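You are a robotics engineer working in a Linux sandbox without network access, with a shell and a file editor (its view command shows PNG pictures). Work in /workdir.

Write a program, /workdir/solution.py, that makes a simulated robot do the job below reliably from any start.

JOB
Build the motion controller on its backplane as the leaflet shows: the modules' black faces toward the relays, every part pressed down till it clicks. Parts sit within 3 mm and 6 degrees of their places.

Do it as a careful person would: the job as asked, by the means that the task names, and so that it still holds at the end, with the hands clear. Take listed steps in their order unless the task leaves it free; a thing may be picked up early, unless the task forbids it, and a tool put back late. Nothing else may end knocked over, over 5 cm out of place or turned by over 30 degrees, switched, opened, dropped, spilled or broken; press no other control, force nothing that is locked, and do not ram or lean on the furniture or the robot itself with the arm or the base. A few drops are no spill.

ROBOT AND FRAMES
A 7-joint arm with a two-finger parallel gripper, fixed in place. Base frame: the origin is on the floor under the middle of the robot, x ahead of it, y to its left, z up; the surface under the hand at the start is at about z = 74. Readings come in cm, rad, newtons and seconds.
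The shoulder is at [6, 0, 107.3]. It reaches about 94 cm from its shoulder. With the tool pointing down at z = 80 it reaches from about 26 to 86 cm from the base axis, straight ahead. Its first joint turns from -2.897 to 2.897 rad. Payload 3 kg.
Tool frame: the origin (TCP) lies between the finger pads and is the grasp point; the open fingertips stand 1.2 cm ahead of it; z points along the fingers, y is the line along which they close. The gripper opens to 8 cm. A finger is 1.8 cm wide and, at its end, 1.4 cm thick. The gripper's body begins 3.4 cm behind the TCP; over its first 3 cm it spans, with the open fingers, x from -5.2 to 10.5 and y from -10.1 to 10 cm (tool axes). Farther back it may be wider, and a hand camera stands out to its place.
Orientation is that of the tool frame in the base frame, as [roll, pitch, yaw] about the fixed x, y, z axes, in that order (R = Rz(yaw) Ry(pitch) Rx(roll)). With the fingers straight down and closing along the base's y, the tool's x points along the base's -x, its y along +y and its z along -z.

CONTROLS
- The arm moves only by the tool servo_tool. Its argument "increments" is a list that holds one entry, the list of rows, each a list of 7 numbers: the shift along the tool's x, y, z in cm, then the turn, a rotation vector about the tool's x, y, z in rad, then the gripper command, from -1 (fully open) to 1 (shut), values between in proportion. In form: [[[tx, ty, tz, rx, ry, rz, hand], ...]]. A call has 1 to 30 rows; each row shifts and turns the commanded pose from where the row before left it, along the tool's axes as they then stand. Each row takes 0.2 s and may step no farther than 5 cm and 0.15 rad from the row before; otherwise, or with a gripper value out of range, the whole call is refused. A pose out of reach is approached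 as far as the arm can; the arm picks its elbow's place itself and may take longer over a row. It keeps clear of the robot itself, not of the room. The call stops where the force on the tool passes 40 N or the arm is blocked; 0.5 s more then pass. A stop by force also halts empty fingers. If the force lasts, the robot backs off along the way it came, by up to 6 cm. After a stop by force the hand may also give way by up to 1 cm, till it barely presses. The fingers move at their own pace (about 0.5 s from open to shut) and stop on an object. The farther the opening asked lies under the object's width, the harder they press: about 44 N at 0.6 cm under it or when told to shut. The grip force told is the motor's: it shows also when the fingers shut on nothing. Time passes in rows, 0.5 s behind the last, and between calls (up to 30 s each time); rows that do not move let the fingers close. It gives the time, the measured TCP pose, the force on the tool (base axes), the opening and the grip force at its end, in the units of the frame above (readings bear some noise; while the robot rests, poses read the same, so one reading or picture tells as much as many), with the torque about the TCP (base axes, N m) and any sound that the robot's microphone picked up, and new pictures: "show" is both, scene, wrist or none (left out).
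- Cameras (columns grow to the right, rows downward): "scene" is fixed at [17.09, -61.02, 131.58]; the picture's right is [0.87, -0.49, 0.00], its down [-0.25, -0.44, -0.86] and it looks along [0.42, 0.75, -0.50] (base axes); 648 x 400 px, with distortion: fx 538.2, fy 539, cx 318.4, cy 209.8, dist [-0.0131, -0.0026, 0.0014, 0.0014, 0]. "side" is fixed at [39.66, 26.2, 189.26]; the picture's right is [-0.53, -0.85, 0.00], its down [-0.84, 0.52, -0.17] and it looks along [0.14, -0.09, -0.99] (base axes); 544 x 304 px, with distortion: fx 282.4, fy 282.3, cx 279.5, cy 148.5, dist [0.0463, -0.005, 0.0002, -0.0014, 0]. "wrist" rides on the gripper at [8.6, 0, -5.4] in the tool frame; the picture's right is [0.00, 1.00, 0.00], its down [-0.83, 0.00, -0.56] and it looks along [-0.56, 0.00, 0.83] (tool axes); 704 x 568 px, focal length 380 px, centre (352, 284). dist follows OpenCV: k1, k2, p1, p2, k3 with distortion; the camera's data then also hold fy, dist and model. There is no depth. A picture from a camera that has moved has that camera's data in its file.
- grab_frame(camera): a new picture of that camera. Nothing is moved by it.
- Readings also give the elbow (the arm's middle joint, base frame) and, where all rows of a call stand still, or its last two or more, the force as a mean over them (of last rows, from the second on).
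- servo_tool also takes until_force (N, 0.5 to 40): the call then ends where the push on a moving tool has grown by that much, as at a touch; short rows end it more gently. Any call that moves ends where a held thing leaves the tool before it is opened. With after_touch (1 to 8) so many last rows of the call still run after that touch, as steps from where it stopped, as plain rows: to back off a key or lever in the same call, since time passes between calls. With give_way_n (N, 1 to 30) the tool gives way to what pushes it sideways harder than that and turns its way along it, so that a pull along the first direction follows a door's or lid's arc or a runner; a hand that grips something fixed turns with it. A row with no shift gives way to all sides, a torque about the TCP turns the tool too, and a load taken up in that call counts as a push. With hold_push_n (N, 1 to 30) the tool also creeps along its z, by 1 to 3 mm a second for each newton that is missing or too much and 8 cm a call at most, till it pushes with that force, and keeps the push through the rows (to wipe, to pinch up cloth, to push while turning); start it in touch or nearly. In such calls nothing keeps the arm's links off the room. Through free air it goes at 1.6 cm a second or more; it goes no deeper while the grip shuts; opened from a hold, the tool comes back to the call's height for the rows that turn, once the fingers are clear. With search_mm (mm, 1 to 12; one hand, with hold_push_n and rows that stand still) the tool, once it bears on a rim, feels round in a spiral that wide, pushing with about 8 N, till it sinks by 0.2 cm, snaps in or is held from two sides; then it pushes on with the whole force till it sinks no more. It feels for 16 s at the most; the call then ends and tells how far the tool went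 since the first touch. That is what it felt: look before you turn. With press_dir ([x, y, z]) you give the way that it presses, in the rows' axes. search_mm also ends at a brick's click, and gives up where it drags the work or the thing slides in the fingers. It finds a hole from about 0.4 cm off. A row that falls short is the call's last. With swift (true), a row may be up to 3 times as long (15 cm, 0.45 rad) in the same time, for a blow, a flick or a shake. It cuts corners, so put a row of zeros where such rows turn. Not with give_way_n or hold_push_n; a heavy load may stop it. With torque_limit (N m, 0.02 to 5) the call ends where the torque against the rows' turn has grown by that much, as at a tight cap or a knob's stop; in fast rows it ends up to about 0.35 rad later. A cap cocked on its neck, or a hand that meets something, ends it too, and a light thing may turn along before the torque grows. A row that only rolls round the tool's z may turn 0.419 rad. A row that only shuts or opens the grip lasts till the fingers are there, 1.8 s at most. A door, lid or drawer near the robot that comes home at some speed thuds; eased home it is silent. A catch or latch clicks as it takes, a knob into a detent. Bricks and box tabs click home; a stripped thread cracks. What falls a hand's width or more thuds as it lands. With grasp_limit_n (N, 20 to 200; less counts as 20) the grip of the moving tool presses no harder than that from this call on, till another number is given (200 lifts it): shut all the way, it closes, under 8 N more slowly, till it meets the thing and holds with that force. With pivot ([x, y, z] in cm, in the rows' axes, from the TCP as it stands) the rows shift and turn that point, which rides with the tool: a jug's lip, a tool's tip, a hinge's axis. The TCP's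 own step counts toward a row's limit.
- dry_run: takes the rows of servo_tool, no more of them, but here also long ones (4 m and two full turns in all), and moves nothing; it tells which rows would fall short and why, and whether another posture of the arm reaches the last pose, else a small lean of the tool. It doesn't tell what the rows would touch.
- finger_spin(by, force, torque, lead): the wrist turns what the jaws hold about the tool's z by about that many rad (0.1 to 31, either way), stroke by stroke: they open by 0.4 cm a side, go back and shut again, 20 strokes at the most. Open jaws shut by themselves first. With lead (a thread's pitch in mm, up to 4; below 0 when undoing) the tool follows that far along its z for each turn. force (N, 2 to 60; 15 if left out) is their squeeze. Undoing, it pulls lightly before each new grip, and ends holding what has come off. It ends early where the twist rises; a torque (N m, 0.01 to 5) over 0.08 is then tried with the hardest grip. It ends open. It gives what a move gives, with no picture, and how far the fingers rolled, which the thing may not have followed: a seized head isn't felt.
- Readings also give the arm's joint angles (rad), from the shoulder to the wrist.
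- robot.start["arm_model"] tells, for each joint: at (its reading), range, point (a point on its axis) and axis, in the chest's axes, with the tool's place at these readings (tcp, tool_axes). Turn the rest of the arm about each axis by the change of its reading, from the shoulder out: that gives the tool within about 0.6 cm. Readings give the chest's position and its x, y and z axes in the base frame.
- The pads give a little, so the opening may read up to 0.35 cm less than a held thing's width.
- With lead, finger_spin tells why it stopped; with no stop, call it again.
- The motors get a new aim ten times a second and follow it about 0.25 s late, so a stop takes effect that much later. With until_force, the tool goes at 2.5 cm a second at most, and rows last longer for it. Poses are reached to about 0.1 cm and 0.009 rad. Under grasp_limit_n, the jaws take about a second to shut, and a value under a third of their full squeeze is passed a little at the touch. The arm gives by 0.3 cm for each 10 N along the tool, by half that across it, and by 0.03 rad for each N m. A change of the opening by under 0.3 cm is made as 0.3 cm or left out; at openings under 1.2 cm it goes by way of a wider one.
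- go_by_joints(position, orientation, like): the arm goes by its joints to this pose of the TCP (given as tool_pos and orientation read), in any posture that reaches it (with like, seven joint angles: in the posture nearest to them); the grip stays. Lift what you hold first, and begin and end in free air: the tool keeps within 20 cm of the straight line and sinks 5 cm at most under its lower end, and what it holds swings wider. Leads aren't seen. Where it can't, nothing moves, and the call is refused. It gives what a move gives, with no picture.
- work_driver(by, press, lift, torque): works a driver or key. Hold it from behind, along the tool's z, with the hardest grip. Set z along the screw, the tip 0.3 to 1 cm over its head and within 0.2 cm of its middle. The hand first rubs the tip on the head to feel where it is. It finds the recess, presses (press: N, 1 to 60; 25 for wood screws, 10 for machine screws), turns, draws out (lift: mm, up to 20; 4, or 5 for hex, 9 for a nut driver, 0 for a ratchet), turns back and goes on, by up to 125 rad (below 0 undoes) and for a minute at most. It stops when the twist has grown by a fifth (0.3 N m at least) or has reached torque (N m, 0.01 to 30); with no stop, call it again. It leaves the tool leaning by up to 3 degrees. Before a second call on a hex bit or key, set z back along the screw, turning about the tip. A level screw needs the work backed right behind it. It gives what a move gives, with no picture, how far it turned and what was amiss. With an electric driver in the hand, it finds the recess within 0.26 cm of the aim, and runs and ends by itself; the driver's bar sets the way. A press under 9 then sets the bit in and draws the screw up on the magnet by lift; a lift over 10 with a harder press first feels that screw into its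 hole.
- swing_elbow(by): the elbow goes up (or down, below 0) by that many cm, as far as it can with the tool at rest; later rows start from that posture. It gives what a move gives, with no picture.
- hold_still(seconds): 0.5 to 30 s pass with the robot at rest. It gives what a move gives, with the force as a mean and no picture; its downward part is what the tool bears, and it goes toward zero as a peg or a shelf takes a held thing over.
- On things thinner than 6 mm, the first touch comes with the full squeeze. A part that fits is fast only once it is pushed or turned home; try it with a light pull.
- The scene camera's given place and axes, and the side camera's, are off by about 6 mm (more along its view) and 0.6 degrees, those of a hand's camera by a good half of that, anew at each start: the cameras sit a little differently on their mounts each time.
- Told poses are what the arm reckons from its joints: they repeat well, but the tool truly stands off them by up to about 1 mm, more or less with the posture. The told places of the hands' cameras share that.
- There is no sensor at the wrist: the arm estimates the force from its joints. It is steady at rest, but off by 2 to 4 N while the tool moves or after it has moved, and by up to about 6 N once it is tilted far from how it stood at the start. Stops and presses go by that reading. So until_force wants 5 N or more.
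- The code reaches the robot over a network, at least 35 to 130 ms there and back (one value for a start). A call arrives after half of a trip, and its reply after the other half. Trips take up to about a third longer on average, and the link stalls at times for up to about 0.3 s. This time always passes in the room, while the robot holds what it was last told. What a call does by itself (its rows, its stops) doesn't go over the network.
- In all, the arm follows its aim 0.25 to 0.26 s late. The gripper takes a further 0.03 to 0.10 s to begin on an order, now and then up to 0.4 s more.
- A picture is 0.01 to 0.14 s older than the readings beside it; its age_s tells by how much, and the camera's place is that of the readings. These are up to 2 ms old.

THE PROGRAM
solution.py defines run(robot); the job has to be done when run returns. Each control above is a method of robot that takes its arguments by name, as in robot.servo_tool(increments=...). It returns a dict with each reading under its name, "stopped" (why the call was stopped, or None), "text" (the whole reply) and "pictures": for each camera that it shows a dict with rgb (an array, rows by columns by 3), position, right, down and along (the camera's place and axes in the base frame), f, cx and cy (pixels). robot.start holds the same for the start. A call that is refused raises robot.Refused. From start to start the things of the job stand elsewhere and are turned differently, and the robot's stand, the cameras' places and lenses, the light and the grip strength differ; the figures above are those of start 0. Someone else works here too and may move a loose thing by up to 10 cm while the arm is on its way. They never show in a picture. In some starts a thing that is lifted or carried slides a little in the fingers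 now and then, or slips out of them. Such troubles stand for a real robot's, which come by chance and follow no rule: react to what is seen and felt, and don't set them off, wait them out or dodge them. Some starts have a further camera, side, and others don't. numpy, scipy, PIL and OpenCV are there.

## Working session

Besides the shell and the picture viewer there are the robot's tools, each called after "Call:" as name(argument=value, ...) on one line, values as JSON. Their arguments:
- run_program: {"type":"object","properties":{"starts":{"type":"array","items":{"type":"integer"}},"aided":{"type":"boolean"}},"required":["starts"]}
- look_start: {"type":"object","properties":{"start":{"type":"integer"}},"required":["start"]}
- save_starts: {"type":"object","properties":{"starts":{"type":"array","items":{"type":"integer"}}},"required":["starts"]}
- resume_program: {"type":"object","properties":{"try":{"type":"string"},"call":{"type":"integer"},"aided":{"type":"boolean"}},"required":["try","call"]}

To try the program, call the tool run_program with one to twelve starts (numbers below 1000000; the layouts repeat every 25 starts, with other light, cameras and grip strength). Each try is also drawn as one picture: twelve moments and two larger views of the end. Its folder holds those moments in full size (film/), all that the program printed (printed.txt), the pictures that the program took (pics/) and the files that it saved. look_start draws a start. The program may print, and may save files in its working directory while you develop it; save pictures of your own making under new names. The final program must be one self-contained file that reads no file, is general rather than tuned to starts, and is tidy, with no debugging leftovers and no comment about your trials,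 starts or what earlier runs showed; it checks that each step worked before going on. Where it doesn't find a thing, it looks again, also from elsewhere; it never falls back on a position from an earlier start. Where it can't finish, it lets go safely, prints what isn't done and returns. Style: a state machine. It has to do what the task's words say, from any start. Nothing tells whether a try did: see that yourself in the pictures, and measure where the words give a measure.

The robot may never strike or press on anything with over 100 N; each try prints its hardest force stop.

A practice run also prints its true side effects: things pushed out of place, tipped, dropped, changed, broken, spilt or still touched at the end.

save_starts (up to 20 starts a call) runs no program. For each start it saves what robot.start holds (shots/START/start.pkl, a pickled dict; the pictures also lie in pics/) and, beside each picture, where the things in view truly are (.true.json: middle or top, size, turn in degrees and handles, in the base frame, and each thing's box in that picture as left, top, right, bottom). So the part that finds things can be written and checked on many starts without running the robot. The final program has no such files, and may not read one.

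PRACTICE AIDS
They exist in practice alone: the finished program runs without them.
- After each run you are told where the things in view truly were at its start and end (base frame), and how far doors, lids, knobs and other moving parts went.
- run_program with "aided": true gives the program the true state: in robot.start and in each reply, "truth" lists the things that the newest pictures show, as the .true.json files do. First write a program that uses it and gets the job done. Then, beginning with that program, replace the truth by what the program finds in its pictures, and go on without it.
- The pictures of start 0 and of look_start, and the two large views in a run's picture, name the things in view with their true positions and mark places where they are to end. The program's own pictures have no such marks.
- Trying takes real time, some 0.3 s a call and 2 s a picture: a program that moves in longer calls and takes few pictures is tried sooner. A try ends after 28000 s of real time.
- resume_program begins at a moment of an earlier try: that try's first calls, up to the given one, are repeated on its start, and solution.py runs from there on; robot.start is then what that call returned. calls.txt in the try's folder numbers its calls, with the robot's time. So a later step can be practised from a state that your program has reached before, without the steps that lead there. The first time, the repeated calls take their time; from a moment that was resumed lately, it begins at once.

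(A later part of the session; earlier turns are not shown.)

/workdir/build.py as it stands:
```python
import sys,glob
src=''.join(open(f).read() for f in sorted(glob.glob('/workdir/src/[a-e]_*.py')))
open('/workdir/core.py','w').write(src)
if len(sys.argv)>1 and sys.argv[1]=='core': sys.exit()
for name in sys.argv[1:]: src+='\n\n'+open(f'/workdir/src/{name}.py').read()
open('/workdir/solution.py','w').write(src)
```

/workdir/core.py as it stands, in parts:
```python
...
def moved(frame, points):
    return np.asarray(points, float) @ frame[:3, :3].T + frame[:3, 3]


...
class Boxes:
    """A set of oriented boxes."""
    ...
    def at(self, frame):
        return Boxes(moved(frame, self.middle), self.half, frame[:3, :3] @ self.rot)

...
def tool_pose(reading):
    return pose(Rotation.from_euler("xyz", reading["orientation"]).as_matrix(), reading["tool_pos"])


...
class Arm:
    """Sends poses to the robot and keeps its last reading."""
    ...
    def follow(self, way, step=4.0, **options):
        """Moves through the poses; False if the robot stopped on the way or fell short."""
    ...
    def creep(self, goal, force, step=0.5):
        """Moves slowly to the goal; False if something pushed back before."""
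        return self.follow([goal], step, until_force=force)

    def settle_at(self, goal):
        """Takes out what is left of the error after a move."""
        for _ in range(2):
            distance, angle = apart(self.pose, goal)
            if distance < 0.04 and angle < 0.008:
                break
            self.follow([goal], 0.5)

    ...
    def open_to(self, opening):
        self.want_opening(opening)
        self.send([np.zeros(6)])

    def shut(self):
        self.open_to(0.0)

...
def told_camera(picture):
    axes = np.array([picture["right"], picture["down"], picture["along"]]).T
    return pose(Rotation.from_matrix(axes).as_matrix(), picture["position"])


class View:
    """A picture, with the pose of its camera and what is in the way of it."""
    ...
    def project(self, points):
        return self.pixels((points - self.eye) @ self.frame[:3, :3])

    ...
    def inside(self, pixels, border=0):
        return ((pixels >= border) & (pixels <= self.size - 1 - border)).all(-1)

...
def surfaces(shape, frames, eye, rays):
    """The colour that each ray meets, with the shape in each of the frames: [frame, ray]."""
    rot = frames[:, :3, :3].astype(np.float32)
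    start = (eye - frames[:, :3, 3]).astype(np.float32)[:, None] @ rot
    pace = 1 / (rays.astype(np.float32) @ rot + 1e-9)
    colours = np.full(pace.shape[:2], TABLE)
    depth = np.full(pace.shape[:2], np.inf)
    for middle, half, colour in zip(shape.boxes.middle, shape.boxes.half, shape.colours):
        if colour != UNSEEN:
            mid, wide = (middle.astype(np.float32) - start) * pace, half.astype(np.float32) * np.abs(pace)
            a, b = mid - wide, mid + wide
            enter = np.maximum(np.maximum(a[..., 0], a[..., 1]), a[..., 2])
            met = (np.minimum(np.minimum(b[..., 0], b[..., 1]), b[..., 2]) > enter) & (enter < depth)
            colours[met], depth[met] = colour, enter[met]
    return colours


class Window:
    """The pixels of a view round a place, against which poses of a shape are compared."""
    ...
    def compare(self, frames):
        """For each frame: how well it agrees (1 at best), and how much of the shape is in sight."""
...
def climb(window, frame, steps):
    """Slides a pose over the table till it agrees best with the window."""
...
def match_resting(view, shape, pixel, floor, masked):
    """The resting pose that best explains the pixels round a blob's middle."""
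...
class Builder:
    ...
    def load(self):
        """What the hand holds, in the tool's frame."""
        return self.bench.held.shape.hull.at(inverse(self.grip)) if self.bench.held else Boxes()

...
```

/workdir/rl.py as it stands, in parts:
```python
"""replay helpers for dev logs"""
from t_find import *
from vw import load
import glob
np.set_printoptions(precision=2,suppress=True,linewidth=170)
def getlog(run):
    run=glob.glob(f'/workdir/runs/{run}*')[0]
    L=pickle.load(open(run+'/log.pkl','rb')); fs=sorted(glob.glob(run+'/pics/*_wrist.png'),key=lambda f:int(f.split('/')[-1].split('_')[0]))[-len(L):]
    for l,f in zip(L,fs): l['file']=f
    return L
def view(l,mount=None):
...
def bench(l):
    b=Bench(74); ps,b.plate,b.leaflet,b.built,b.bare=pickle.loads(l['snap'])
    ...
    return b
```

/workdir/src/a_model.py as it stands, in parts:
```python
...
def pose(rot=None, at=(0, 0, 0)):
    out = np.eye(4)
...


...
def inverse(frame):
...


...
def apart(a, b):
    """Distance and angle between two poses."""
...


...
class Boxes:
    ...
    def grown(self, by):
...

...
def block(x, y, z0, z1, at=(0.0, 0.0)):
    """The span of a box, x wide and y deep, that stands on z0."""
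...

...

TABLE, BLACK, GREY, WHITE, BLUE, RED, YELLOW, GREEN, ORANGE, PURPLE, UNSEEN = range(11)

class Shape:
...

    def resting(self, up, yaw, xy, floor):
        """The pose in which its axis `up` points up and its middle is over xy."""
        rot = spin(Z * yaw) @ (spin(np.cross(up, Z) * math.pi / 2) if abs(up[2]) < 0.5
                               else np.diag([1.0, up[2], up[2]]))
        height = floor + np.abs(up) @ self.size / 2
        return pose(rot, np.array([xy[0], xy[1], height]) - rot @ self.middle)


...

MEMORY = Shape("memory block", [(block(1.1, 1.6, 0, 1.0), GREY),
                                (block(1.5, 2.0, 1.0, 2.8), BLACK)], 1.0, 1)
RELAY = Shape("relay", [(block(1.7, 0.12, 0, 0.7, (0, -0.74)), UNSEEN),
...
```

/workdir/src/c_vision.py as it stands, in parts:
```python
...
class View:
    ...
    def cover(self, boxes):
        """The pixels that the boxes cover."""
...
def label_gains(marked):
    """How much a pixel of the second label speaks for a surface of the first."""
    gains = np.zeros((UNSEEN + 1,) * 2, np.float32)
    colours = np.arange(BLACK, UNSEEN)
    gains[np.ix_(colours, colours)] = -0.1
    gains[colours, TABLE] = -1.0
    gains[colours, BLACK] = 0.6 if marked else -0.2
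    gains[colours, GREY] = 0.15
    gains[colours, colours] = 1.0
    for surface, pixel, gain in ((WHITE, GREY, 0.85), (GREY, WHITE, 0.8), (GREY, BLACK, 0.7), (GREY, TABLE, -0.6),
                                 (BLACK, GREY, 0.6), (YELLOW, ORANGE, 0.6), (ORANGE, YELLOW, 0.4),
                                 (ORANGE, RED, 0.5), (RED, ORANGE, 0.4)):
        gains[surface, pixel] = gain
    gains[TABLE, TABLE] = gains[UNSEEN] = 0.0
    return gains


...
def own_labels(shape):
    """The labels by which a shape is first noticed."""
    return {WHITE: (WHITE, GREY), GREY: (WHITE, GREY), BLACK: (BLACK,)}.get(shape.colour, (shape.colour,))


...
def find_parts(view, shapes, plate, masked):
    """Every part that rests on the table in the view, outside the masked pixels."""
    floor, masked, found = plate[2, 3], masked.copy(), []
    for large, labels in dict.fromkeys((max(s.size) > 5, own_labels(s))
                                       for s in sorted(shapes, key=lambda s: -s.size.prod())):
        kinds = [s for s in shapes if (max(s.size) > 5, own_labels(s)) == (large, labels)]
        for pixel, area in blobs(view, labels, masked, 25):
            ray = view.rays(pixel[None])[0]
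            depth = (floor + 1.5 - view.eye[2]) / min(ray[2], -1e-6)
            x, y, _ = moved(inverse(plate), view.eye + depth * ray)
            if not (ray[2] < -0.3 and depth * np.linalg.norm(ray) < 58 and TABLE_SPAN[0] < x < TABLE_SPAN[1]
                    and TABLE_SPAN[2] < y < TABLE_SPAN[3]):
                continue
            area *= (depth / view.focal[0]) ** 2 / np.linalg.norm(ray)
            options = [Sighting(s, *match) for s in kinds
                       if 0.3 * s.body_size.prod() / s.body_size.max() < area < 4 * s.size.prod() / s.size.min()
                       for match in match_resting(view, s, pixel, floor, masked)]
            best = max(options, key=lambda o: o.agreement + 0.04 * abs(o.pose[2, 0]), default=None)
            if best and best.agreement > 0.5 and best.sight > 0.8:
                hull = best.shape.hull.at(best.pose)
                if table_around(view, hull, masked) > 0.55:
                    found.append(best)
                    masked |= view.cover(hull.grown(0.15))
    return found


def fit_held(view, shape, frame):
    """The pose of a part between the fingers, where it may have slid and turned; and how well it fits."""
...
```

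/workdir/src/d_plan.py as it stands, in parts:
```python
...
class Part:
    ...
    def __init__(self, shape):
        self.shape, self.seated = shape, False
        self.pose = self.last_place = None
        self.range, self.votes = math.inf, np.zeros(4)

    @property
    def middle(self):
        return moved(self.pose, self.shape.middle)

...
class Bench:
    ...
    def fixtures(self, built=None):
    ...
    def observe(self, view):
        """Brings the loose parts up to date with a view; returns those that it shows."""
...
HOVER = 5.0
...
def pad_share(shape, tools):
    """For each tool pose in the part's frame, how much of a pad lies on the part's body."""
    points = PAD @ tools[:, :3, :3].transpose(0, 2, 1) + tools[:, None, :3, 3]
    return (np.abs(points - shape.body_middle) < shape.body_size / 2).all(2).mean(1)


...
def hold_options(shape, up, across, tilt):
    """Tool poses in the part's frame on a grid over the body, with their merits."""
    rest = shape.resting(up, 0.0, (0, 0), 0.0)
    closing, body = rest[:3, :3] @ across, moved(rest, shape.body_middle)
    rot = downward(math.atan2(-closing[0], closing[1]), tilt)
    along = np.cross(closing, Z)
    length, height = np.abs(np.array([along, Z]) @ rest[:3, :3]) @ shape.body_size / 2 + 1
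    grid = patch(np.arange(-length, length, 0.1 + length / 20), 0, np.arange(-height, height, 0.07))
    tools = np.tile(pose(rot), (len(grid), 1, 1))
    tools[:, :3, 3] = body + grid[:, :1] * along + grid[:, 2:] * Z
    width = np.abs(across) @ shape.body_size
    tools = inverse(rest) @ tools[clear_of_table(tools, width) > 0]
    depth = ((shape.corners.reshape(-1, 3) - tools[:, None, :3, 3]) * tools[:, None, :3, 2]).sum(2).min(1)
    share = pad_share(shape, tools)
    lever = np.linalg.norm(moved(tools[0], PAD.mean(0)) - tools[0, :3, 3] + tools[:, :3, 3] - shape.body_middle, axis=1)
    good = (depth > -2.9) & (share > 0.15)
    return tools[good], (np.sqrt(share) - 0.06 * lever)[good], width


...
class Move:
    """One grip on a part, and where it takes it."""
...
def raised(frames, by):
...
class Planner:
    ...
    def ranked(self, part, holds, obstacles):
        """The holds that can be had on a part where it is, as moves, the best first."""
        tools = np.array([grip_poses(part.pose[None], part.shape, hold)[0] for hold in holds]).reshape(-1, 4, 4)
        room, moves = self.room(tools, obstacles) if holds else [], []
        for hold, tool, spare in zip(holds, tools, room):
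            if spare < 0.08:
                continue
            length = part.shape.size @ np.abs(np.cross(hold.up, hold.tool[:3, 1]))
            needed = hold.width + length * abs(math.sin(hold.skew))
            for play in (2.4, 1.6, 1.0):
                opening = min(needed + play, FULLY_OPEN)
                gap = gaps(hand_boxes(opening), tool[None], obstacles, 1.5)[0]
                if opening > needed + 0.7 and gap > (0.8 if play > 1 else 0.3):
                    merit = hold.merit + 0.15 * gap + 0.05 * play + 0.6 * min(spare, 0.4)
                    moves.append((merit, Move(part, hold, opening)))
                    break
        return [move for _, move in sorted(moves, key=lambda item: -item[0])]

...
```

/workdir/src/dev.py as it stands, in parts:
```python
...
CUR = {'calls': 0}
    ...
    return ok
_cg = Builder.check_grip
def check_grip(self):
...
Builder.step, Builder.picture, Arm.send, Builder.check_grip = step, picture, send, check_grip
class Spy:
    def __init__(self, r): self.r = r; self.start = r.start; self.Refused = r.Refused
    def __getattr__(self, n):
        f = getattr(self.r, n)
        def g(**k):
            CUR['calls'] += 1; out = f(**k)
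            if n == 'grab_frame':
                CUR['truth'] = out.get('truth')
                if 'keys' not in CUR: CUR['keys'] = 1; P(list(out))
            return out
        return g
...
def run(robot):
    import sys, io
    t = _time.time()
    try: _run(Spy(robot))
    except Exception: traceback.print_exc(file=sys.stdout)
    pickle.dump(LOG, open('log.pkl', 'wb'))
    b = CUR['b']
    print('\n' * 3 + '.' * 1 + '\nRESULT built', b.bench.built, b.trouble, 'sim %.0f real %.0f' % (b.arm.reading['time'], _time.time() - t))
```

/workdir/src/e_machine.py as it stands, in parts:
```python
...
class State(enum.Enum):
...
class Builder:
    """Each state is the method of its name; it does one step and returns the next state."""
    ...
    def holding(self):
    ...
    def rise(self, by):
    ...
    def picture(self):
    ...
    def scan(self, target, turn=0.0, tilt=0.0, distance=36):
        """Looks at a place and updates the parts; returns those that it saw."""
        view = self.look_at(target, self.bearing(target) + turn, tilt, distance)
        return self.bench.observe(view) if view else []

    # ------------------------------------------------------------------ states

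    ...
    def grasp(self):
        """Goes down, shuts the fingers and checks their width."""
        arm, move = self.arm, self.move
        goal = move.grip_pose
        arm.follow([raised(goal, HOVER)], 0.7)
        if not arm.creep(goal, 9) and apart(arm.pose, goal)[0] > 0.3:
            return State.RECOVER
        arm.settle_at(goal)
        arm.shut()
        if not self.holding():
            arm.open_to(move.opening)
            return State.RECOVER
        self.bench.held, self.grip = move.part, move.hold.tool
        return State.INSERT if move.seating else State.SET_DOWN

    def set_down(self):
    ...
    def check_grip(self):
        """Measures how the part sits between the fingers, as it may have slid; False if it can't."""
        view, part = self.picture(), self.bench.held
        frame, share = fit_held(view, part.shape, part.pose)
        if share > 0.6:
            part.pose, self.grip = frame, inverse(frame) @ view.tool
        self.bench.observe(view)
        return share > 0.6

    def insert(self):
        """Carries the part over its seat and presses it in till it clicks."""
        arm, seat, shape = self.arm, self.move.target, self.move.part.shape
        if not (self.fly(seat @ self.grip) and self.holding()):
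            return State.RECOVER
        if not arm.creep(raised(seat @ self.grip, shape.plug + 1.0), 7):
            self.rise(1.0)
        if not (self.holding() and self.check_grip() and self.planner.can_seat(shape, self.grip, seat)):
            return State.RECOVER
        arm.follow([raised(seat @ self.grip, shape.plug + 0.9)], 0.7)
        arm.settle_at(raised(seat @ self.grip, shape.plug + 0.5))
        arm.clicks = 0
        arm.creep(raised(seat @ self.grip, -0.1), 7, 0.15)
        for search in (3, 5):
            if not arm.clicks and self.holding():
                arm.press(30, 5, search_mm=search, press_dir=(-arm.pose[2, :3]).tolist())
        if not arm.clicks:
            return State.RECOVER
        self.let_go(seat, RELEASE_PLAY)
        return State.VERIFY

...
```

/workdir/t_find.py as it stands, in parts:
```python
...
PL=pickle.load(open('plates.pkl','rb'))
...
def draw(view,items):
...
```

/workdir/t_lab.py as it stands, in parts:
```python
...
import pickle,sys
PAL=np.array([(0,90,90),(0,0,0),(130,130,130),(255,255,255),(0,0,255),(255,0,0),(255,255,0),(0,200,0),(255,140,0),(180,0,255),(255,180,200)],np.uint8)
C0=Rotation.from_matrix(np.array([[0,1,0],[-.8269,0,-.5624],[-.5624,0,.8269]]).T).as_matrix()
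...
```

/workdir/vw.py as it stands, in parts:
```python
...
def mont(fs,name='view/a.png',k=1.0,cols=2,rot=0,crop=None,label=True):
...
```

View /workdir/view/a.png

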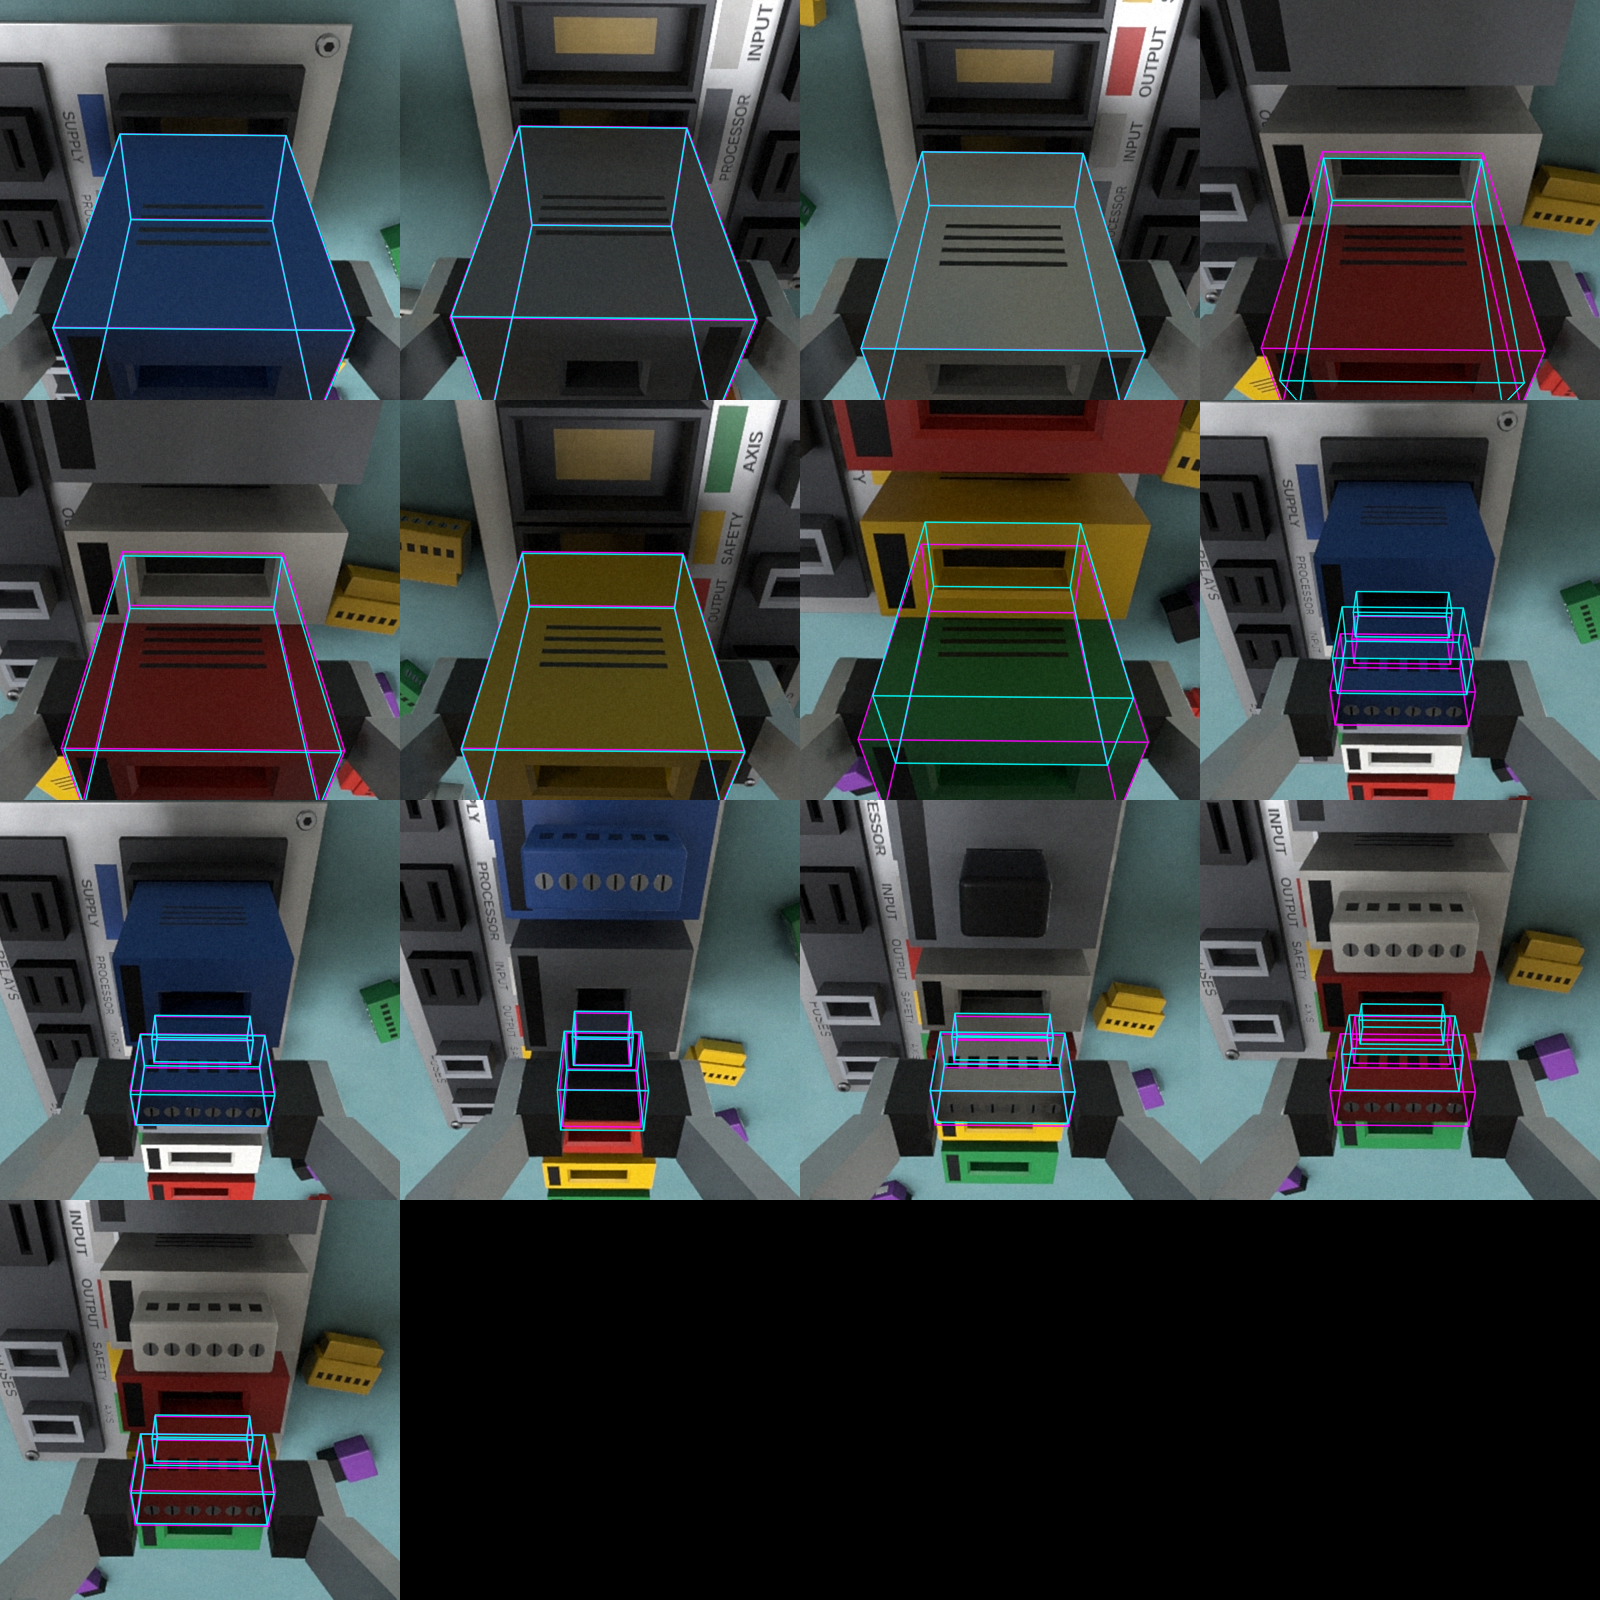

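```bash
cd /workdir && cat > t_mem.py <<'EOF'
from rl import *
L=getlog('009'); ims=[]
for i in (52,53,54,55,56,58):
    l=L[i]; v=view(l); b=bench(l)
    tr=[t for t in l['truth'] if 'memory' in t['name']]
    print(i,l['state'],tr)
    if not tr: continue
    c=np.array(tr[0]['centre']); u,w=v.project(c).astype(int)
    im=v.rgb; im=np.clip(255*(im/255.)**.55,0,255).astype(np.uint8)
    im=np.pad(im,((100,100),(100,100),(0,0)))[w+10:w+190,u+10:u+190]
    ims.append(cv2.resize(im,None,fx=2.6,fy=2.6,interpolation=cv2.INTER_CUBIC))
mont(ims,cols=3,k=1.0)
EOF
python3 t_mem.py
```

```text
52 APPROACH [{'name': 'memory block', 'centre': [41.7, -20.3, 74.7], 'size': [1.5, 2.0, 2.8], 'yaw': -10.0, 'tilt': 90, 'foot_top_z': [74.0, 75.5]}]
53 SEARCH [{'name': 'memory block', 'centre': [41.7, -20.3, 74.7], 'size': [1.5, 2.0, 2.8], 'yaw': -10.0, 'tilt': 90, 'foot_top_z': [74.0, 75.5]}]
54 APPROACH [{'name': 'memory block', 'centre': [41.7, -20.3, 74.7], 'size': [1.5, 2.0, 2.8], 'yaw': -10.0, 'tilt': 90, 'foot_top_z': [74.0, 75.5]}]
55 APPROACH [{'name': 'memory block', 'centre': [41.7, -20.3, 74.7], 'size': [1.5, 2.0, 2.8], 'yaw': -10.0, 'tilt': 90, 'foot_top_z': [74.0, 75.5]}]
56 APPROACH [{'name': 'memory block', 'centre': [44.4, -29.2, 75.4], 'size': [1.5, 2.0, 2.8], 'yaw': -120.0, 'tilt': 0, 'foot_top_z': [74.0, 76.8]}]
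58 VERIFY [{'name': 'memory block', 'centre': [63.7, -18.3, 82.0], 'size': [1.5, 2.0, 2.8], 'yaw': -91.0, 'tilt': 0, 'foot_top_z': [80.6, 83.4]}]
```

View /workdir/view/a.png

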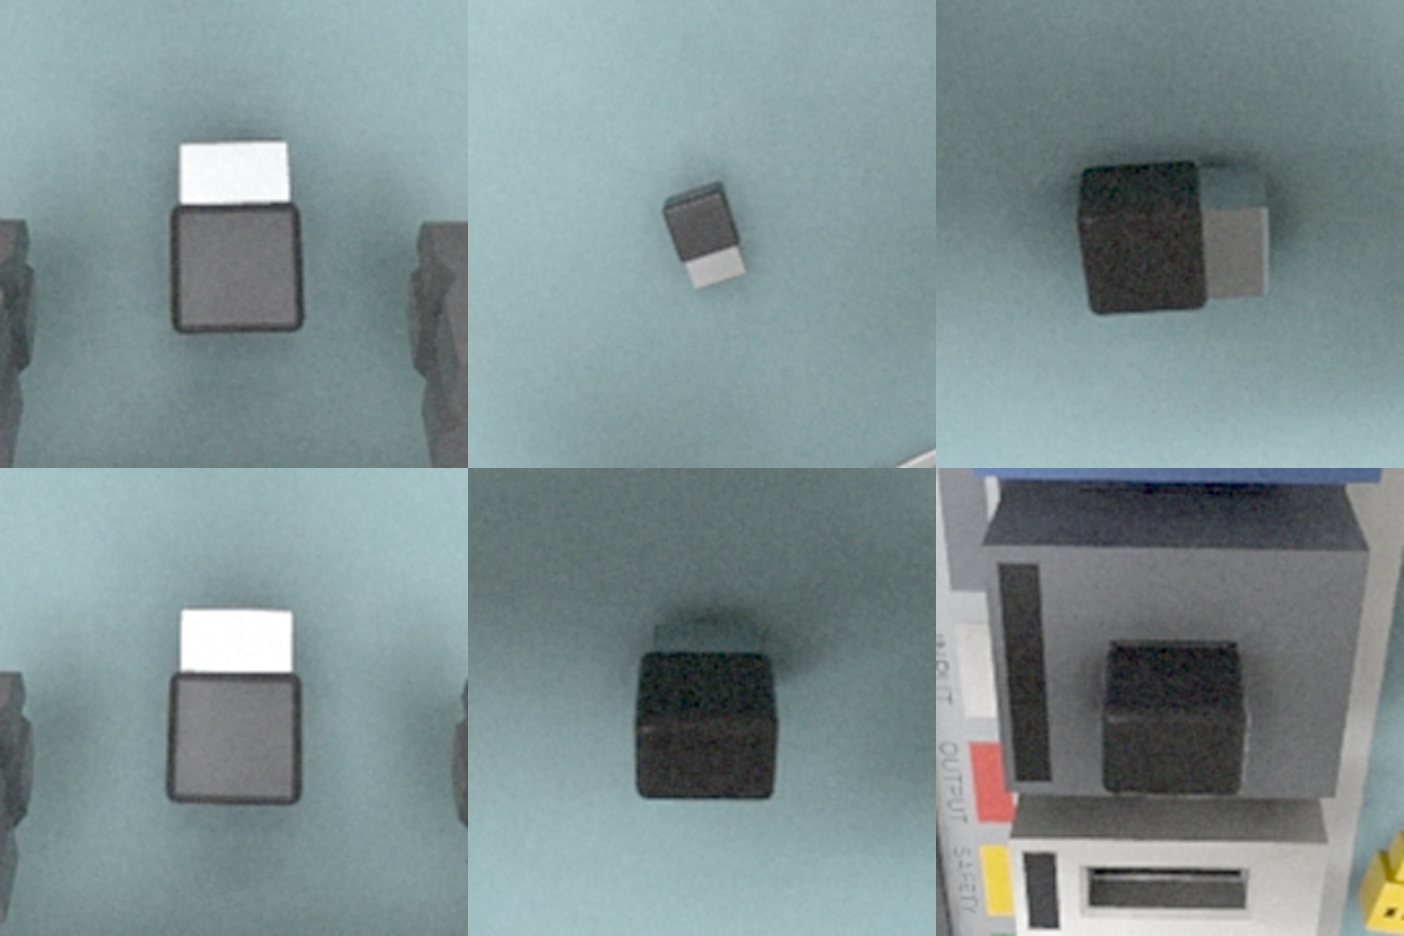

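```bash
cd /workdir && cat > t_lbl.py <<'EOF'
from t_find import *
ims=[];lf=[]
for s in range(25):
    S=pickle.load(open(f'shots/{s}/start.pkl','rb')); T=tool_pose(S)
    V={k:View(p,told_camera(p),None,T,Boxes()) for k,p in S['pictures'].items()}
    P=PL[s]; best=None
    g=np.stack(np.meshgrid(np.arange(-16,16,.1),np.arange(10,-10,-.1)),-1); g=np.concatenate([g,np.full(g.shape[:2]+(1,),.4)],-1)
    v=max(V.values(),key=lambda v:v.inside(v.project(moved(P,g[::20,::20]))).mean()**3*v.focal[0]/np.linalg.norm(v.eye-P[:3,3]))
    ims.append(cv2.remap(v.rgb,v.project(moved(P,g)).astype(np.float32),None,cv2.INTER_CUBIC))
mont(ims,cols=5)
EOF
python3 t_lbl.py
```

```text
(no output)
```

View /workdir/view/a.png

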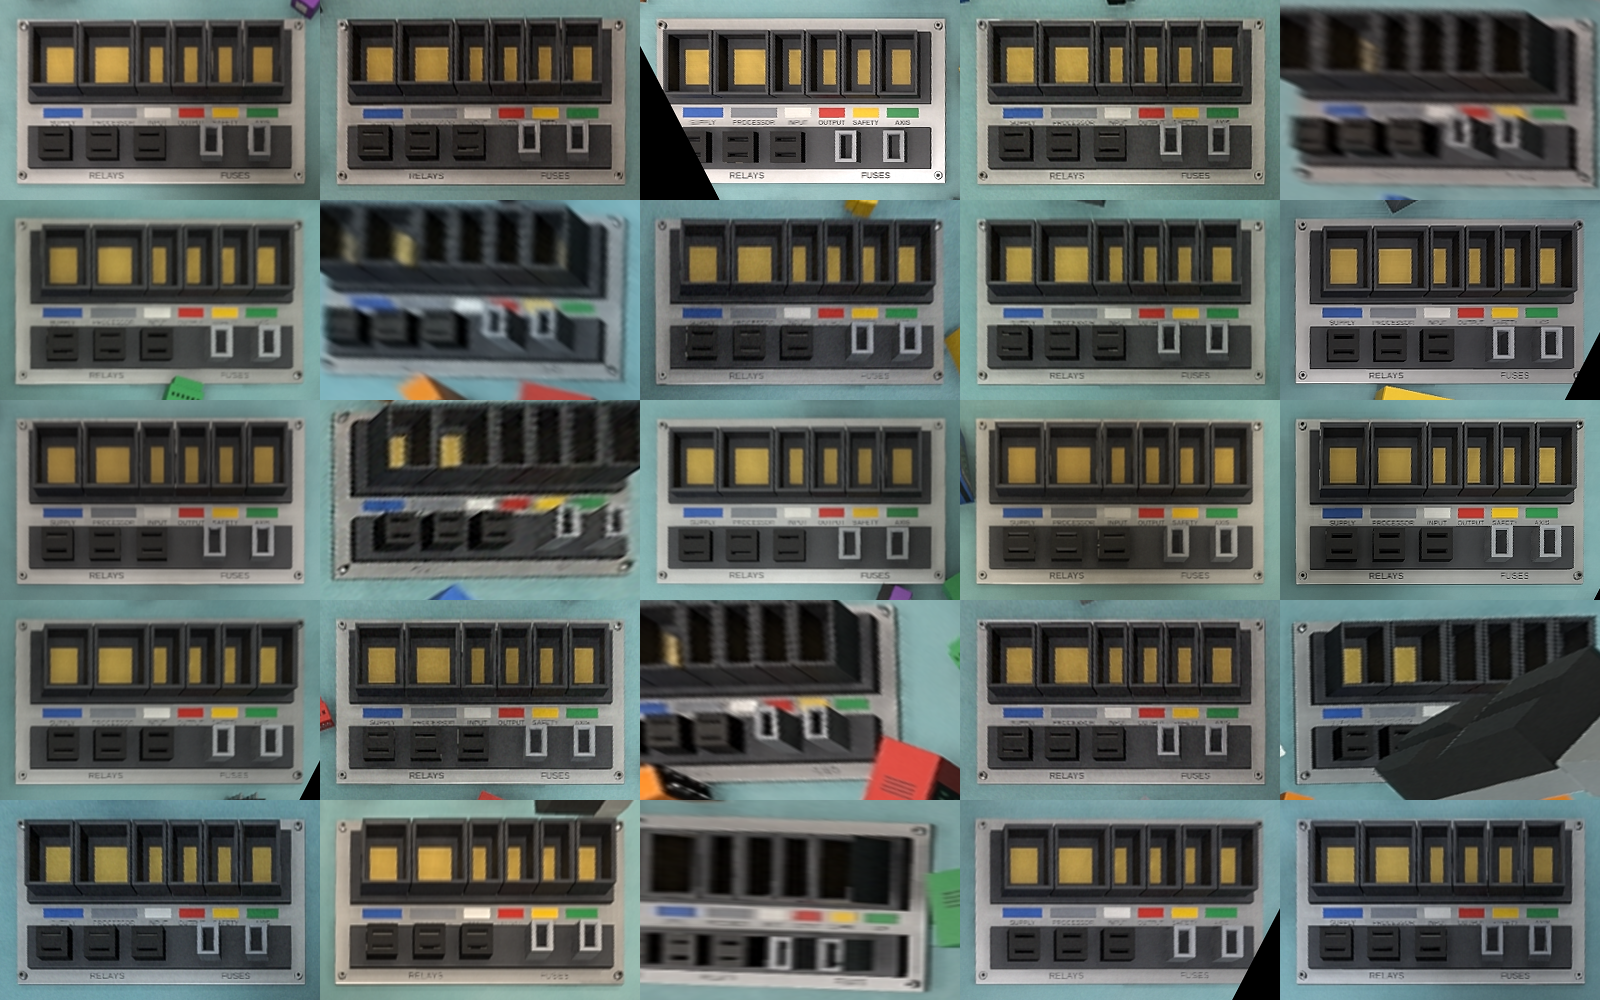

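```bash
cd /workdir && python3 - <<'EOF'
import re
def sub(f,a,b,n=1):
    s=open(f).read(); assert s.count(a)>=1,(f,a); open(f,'w').write(s.replace(a,b) if n==0 else s.replace(a,b,n))
A,C,D,E='src/a_model.py','src/c_vision.py','src/d_plan.py','src/e_machine.py'
sub(A,"GREEN, ORANGE, PURPLE, UNSEEN = range(11)","GREEN, ORANGE, PURPLE, UNSEEN, METAL = range(12)")
sub(A,'''[(block(1.1, 1.6, 0, 1.0), GREY),
                                (block(1.5, 2.0, 1.0, 2.8), BLACK)], 1.0, 1)''','''[(block(1.2, 1.7, 0, 0.9), METAL),
                                (block(1.5, 2.0, 0.9, 2.8), BLACK)], 0.9, 1)''')
sub(A,'''    def resting(self''','''    def gripped(self, across):
        """The middle and the size of the box that the pads meet when they close along an axis."""
        if abs(across[2]) < 0.5:
            return self.body_middle, self.body_size
        return self.middle, np.array([*2 * self.boxes.half[0, :2], self.size[2]])

    def resting(self''')
sub(C,"gains = np.zeros((UNSEEN + 1,) * 2, np.float32)","gains = np.zeros((METAL + 1, UNSEEN + 1), np.float32)")
sub(C,"""    gains[TABLE, TABLE] = gains[UNSEEN] = 0.0
""","""    gains[METAL, [TABLE, GREY, WHITE]] = -0.1, 1.0, 1.0
""")
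sub(C,"""    return {WHITE: (WHITE, GREY), GREY: (WHITE, GREY), BLACK: (BLACK,)}.get(shape.colour, (shape.colour,))""",
"""    return (WHITE, GREY, BLACK) if shape.colour in (WHITE, GREY, BLACK) else (shape.colour,)""")
sub(C,"""    for large, labels in dict.fromkeys((max(s.size) > 5, own_labels(s))
                                       for s in sorted(shapes, key=lambda s: -s.size.prod())):
""","""    for large, labels in sorted({(max(s.size) > 5, own_labels(s)) for s in shapes}, key=lambda g: (-g[0], len(g[1]), g)):
""")
sub(D,'''    return (np.abs(points - shape.body_middle) < shape.body_size / 2).all(2).mean(1)''',
'''    middle, size = shape.gripped(tools[0, :3, 1]) if len(tools) else (0, 0)
    return (np.abs(points - middle) < size / 2).all(2).mean(1)''')
sub(D,'''    closing, body = rest[:3, :3] @ across, moved(rest, shape.body_middle)''','''    middle, size = shape.gripped(across)
    closing, body = rest[:3, :3] @ across, moved(rest, middle)''')
sub(D,'''@ shape.body_size / 2 + 1''','''@ size / 2 + 1''')
sub(D,'''    width = np.abs(across) @ shape.body_size''','''    width = np.abs(across) @ size''')
sub(D,'''tools[:, :3, 3] - shape.body_middle, axis=1)''','''tools[:, :3, 3] - middle, axis=1)''')
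# failed holds
sub(D,'''        self.range, self.votes = math.inf, np.zeros(4)

    @property
    def middle''','''        self.range, self.votes = math.inf, np.zeros(4)
        self.missed = []

    @property
    def middle''')
sub(D,'''                    moves.append((merit, Move(part, hold, opening)))''','''                    merit -= 0.4 * sum(apart(tool, missed)[1] < 0.3 and apart(tool, missed)[0] < 2 for missed in part.missed)
                    moves.append((merit, Move(part, hold, opening)))''')
sub(E,'''        arm.follow([raised(goal, HOVER)], 0.7)
        if not arm.creep(goal, 9) and apart(arm.pose, goal)[0] > 0.3:
            return State.RECOVER
        arm.settle_at(goal)
        arm.shut()
        if not self.holding():
            arm.open_to(move.opening)
            return State.RECOVER
        self.bench.held, self.grip = move.part, move.hold.tool
        return State.INSERT if move.seating else State.SET_DOWN
''','''        arm.follow([raised(goal, HOVER)], 0.7)
        if arm.creep(goal, 9) or apart(arm.pose, goal)[0] < 0.3:
            arm.settle_at(goal)
            arm.shut()
            if self.holding():
                self.bench.held, self.grip = move.part, move.hold.tool
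                return State.INSERT if move.seating else State.SET_DOWN
            arm.open_to(move.opening)
        move.part.missed.append(goal)
        return State.RECOVER
''')
sub(E,'''        frame, share = fit_held(view, part.shape, part.pose)
        if share > 0.6:
            part.pose, self.grip = frame, inverse(frame) @ view.tool
        self.bench.observe(view)
        return share > 0.6
''','''        self.bench.observe(view)
        return True
''')
sub(E,'''        arm, seat, shape = self.arm, self.move.target, self.move.part.shape
''','''        arm, seat, shape = self.arm, self.move.target, self.move.part.shape
        arm.clicks = 0
''')
sub(E,'''        arm.clicks = 0
        arm.creep(raised(seat @ self.grip, -0.1)''','''        arm.creep(raised(seat @ self.grip, -0.1)''')
sub(E,'''        arm.follow([raised(seat @ self.grip, shape.plug + 0.9)], 0.7)
        arm.settle_at(raised(seat @ self.grip, shape.plug + 0.5))
''','''        arm.settle_at(raised(seat @ self.grip, arm.pose[2, 3] - (seat @ self.grip)[2, 3]))
''')
sub(E,'''        if not arm.creep(raised(seat @ self.grip, shape.plug + 1.0), 7):
            self.rise(1.0)
''','''        if not arm.creep(raised(seat @ self.grip, shape.plug + 0.6), 7):
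            self.rise(0.6)
''')
s=open('src/dev.py').read()
i=s.index("_cg = Builder.check_grip"); j=s.index("class Spy")
s=s[:i]+'''def slip_report(self, tag):
    part = self.bench.held
    tr = [t for t in CUR.get('truth') or [] if np.allclose(t['size'], part.shape.size, atol=.11)]
    tr = min(tr, key=lambda t: np.linalg.norm(t['centre'] - part.middle), default=None)
    if tr:
        d = tr['centre'] - part.middle; tilt = np.degrees(np.arccos(np.clip(part.pose[2, 2], -1, 1)))
        P('    held', tag, 'SLIP' if np.linalg.norm(d) > .3 else 'ok', 'tool', self.arm.pose[:3, :3].T @ d, 'base', d, 'tilt', tr.get('tilt'), '%.0f' % tilt)
_fly = Builder.fly
def fly(self, goal):
    ok = _fly(self, goal)
    if not ok: P('    FLY failed', self.arm.pose[:3, 3], goal[:3, 3])
    if self.bench.held and CUR['state'] == 'SET_DOWN' and 'truth' in self.robot.start and self.holding():
        self.picture(); slip_report(self, 'down')
    return ok
_cg = Builder.check_grip
def check_grip(self):
    ok = _cg(self); slip_report(self, 'seat'); return ok
Builder.step, Builder.picture, Arm.send, Builder.check_grip, Builder.fly = step, picture, send, check_grip, fly
'''+s[j:]
s=s.replace("""print('\\n' * 3 + '.' * 1 + '\\nRESULT""","""print('.' * 3000 + '\\nRESULT""")
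open('src/dev.py','w').write(s)
EOF
sed -i 's/(255,180,200)\]/(255,180,200),(200,200,255)]/' t_lab.py
python3 build.py dev && tail -12 src/dev.py && cat > t_mem.py <<'EOF'
from rl import *
L=getlog('009'); ims=[]
for i in list(range(1,11))+[52,53,54,55,56]:
    l=L[i]; v=view(l,L[20]['mount']); b=bench(L[20])
    tr=[t for t in l['truth'] if 'memory' in t['name']]
    F=find_parts(v,SH,b.plate,v.cover(b.fixtures(0 if i<11 else 7).grown(.15)))
    out=[]
    for f in F:
        u=min(l['truth'],key=lambda t:np.linalg.norm(t['centre']-f.middle)); d=np.linalg.norm(u['centre']-f.middle)
        if f.shape is MEMORY or 'memory' in u['name'] or not np.allclose(u['size'],f.shape.size,atol=.11): out.append('%s<%s a%.2f d%.2f up%s r%.0f'%(f.shape.name,u['name'],f.agreement,d,f.pose[2,:3].round(),np.linalg.norm(f.middle-v.eye)))
    print(i,len(F),bool(tr),out)
EOF
python3 t_mem.py
```

```text
                if 'keys' not in CUR: CUR['keys'] = 1; P(list(out))
            return out
        return g
_run = run
def run(robot):
    import sys, io
    t = _time.time()
    try: _run(Spy(robot))
    except Exception: traceback.print_exc(file=sys.stdout)
    pickle.dump(LOG, open('log.pkl', 'wb'))
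    b = CUR['b']
    print('.' * 3000 + '\nRESULT built', b.bench.built, b.trouble, 'sim %.0f real %.0f' % (b.arm.reading['time'], _time.time() - t))Traceback (most recent call last):
  File "/workdir/t_mem.py", line 6, in <module>
    F=find_parts(v,SH,b.plate,v.cover(b.fixtures(0 if i<11 else 7).grown(.15)))
  File "/workdir/core.py", line 916, in find_parts
    for large, labels in sorted({(max(s.size) > 5, own_labels(s)) for s in shapes}, key=lambda g: (-g[0], len(g[1]), g)):
                         ~~~~~~^^^^^^^^^^^^^^^^^^^^^^^^^^^^^^^^^^^^^^^^^^^^^^^^^^^^^^^^^^^^^^^^^^^^^^^^^^^^^^^^^^^^^^^^^
  File "/workdir/core.py", line 916, in <lambda>
    for large, labels in sorted({(max(s.size) > 5, own_labels(s)) for s in shapes}, key=lambda g: (-g[0], len(g[1]), g)):
                                                                                                   ^^^^^
TypeError: The numpy boolean negative, the `-` operator, is not supported, use the `~` operator or the logical_not function instead.
```

```bash
cd /workdir && sed -i 's/key=lambda g: (-g\[0\], len(g\[1\]), g))/key=lambda g: (not g[0], len(g[1]), g))/' src/c_vision.py && python3 build.py dev && python3 t_mem.py
```

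```text
1 5 True []
2 6 True ['memory block<memory block a0.63 d0.35 up[0. 1. 0.] r42']
3 8 True ['memory block<memory block a0.73 d0.33 up[0. 1. 0.] r35']
4 6 True ['fuse carrier<safety module a0.69 d10.72 up[1. 0. 0.] r40']
5 5 True ['fuse carrier<safety module a0.81 d10.67 up[1. 0. 0.] r34']
6 6 True ['fuse carrier<safety module a0.67 d10.73 up[1. 0. 0.] r38', 'memory block<output module a0.62 d27.64 up[1. 0. 0.] r58']
7 2 True []
8 3 True []
9 3 True []
10 3 True []
52 1 True ['memory block<memory block a0.69 d0.09 up[1. 0. 0.] r16']
53 1 True ['memory block<memory block a0.72 d0.76 up[0. 0. 1.] r30']
54 1 True ['memory block<memory block a0.68 d0.10 up[1. 0. 0.] r15']
55 1 True ['memory block<memory block a0.69 d0.07 up[1. 0. 0.] r16']
56 2 True ['fuse carrier<axis module a0.71 d21.78 up[1. 0. 0.] r34', 'memory block<memory block a0.67 d1.49 up[1. 0. 0.] r16']
```

```bash
cd /workdir && cat > t_mem2.py <<'EOF'
from rl import *
L=getlog('009'); ims=[]
for i in (1,2,3,52,53,54,56):
    l=L[i]; v=view(l,L[20]['mount']); b=bench(L[20])
    tr=[t for t in l['truth'] if 'memory' in t['name']]
    F=[f for f in find_parts(v,SH,b.plate,v.cover(b.fixtures(0 if i<11 else 7).grown(.15))) if f.shape is MEMORY]
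    c=np.array(tr[0]['centre']); u,w=v.project(c).astype(int); r=int(1000/np.linalg.norm(c-v.eye))
    for im in (draw(v,[(f.shape.boxes.at(f.pose),(255,0,255)) for f in F]),PAL[v.labels]):
        im=np.pad(im,((100,100),(100,100),(0,0)))[w+100-r:w+100+r,u+100-r:u+100+r]
        ims.append(cv2.resize(im,(220,220),interpolation=cv2.INTER_NEAREST))
mont(ims[::2]+ims[1::2],cols=7,k=1.0)
EOF
python3 t_mem2.py
```

```text
(no output)
```

View /workdir/view/a.png

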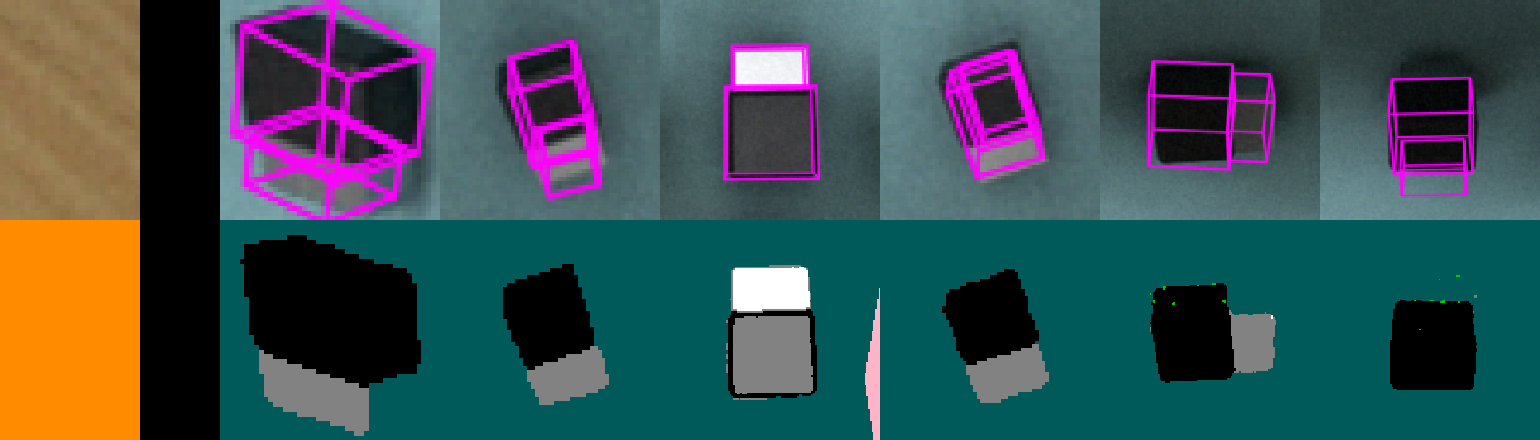

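```bash
cd /workdir && cat > ed.py <<'EOF'
def sub(f,a,b,n=1):
    s=open(f).read(); assert s.count(a)>=1,(f,a); open(f,'w').write(s.replace(a,b) if n==0 else s.replace(a,b,n))
def cut(f,a,b,new):
    """replace from marker a up to (not incl.) marker b"""
    s=open(f).read(); i=s.index(a); j=s.index(b,i+1) if b else len(s); open(f,'w').write(s[:i]+new+s[j:])
A,B,C,D,E,V=['/workdir/src/'+n+'.py' for n in ('a_model','b_arm','c_vision','d_plan','e_machine','dev')]
EOF
python3 - <<'EOF'
from ed import *
sub(C,'''            colours[met], depth[met] = colour, enter[met]
''','''            colours[met], depth[met] = colour, enter[met]
            if colour == METAL:  # its upright faces mirror the table
                colours[met & (np.take_along_axis(np.abs(rot[:, 2]), a.argmax(2), 1) < 0.7)] = TABLE
''')
sub(C,"= -0.1, 1.0, 1.0","= -0.7, 1.0, 1.0")
EOF
python3 build.py dev && python3 t_mem.py
```

```text
1 5 True []
2 6 True ['memory block<memory block a0.65 d1.26 up[0. 0. 1.] r41']
3 8 True ['memory block<memory block a0.74 d0.90 up[0. 0. 1.] r35']
4 6 True ['fuse carrier<safety module a0.69 d10.72 up[1. 0. 0.] r40']
5 5 True ['fuse carrier<safety module a0.81 d10.67 up[1. 0. 0.] r34']
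6 6 True ['fuse carrier<safety module a0.67 d10.73 up[1. 0. 0.] r38', 'memory block<output module a0.62 d27.69 up[1. 0. 0.] r58']
7 2 True []
8 3 True []
9 3 True []
10 3 True []
52 1 True ['memory block<memory block a0.69 d0.09 up[1. 0. 0.] r16']
53 1 True ['memory block<memory block a0.73 d0.78 up[0. 0. 1.] r30']
54 1 True ['memory block<memory block a0.74 d0.07 up[1. 0. 0.] r15']
55 1 True ['memory block<memory block a0.68 d0.07 up[1. 0. 0.] r16']
56 2 True ['fuse carrier<axis module a0.71 d21.78 up[1. 0. 0.] r34', 'memory block<memory block a0.67 d0.03 up[0. 0. 1.] r15']
```

```bash
cd /workdir && cat > t_mem3.py <<'EOF'
from rl import *
L=getlog('009'); ims=[]
for i in (3,53):
    l=L[i]; v=view(l,L[20]['mount']); b=bench(L[20]); true=bench(L[56]); true=bench(L[55]).parts[7].pose
    m=np.zeros(v.labels.shape,bool); c=moved(true,MEMORY.middle)
    W=Window(v,MEMORY,c,m); print(c,W.compare(true[None]), climb(W,true,(.08,))[1:])
    col=surfaces(MEMORY,true[None],v.eye,W.rays)
    ims+=[cv2.resize(PAL[x.reshape(36,36).T],(288,288),interpolation=cv2.INTER_NEAREST) for x in (W.labels,col)]
    for f,a,s in match_resting(v,MEMORY,v.project(c),74,m): print('  ',f[2,:3].round(),moved(f,MEMORY.middle)-c,a)
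mont(ims,cols=4)
EOF
python3 t_mem3.py
```

```text
[ 41.76 -20.33  74.75] (array([0.63]), array([1.])) (np.float64(0.6472602739726028), np.float64(1.0))
   [1. 0. 0.] [-0.33  0.23 -0.  ] 0.36451611809405804
   [1. 0. 0.] [ 0.06  0.13 -0.  ] 0.6510274181627247
   [0. 1. 0.] [-0.02  0.14  0.25] 0.712075460182046
   [0. 1. 0.] [-0.6   0.14  0.25] 0.512550601109802
   [0. 0. 1.] [-0.47  0.31  0.65] 0.5101123481207572
   [0. 0. 1.] [-0.56  0.3   0.65] 0.7380165541467588
   [ 0.  0. -1.] [0.04 0.06 0.65] 0.43470149253731344
   [ 0.  0. -1.] [-0.15  0.09  0.65] 0.5590163684282147
[ 41.76 -20.33  74.75] (array([0.6]), array([1.])) (np.float64(0.6100357766647065), np.float64(1.0))
   [1. 0. 0.] [-0.16  0.02 -0.  ] 0.36590911402846826
   [1. 0. 0.] [-0.03  0.12 -0.  ] 0.6039285932268416
   [0. 1. 0.] [0.17 0.11 0.25] 0.6818548017932523
   [0. 1. 0.] [-0.28  0.19  0.25] 0.5
   [0. 0. 1.] [-0.43  0.23  0.65] 0.5261044176706827
   [0. 0. 1.] [-0.39  0.24  0.65] 0.7228069640042489
   [ 0.  0. -1.] [0.32 0.13 0.65] 0.4035856695289156
   [ 0.  0. -1.] [0.05 0.04 0.65] 0.5127753371184093
```

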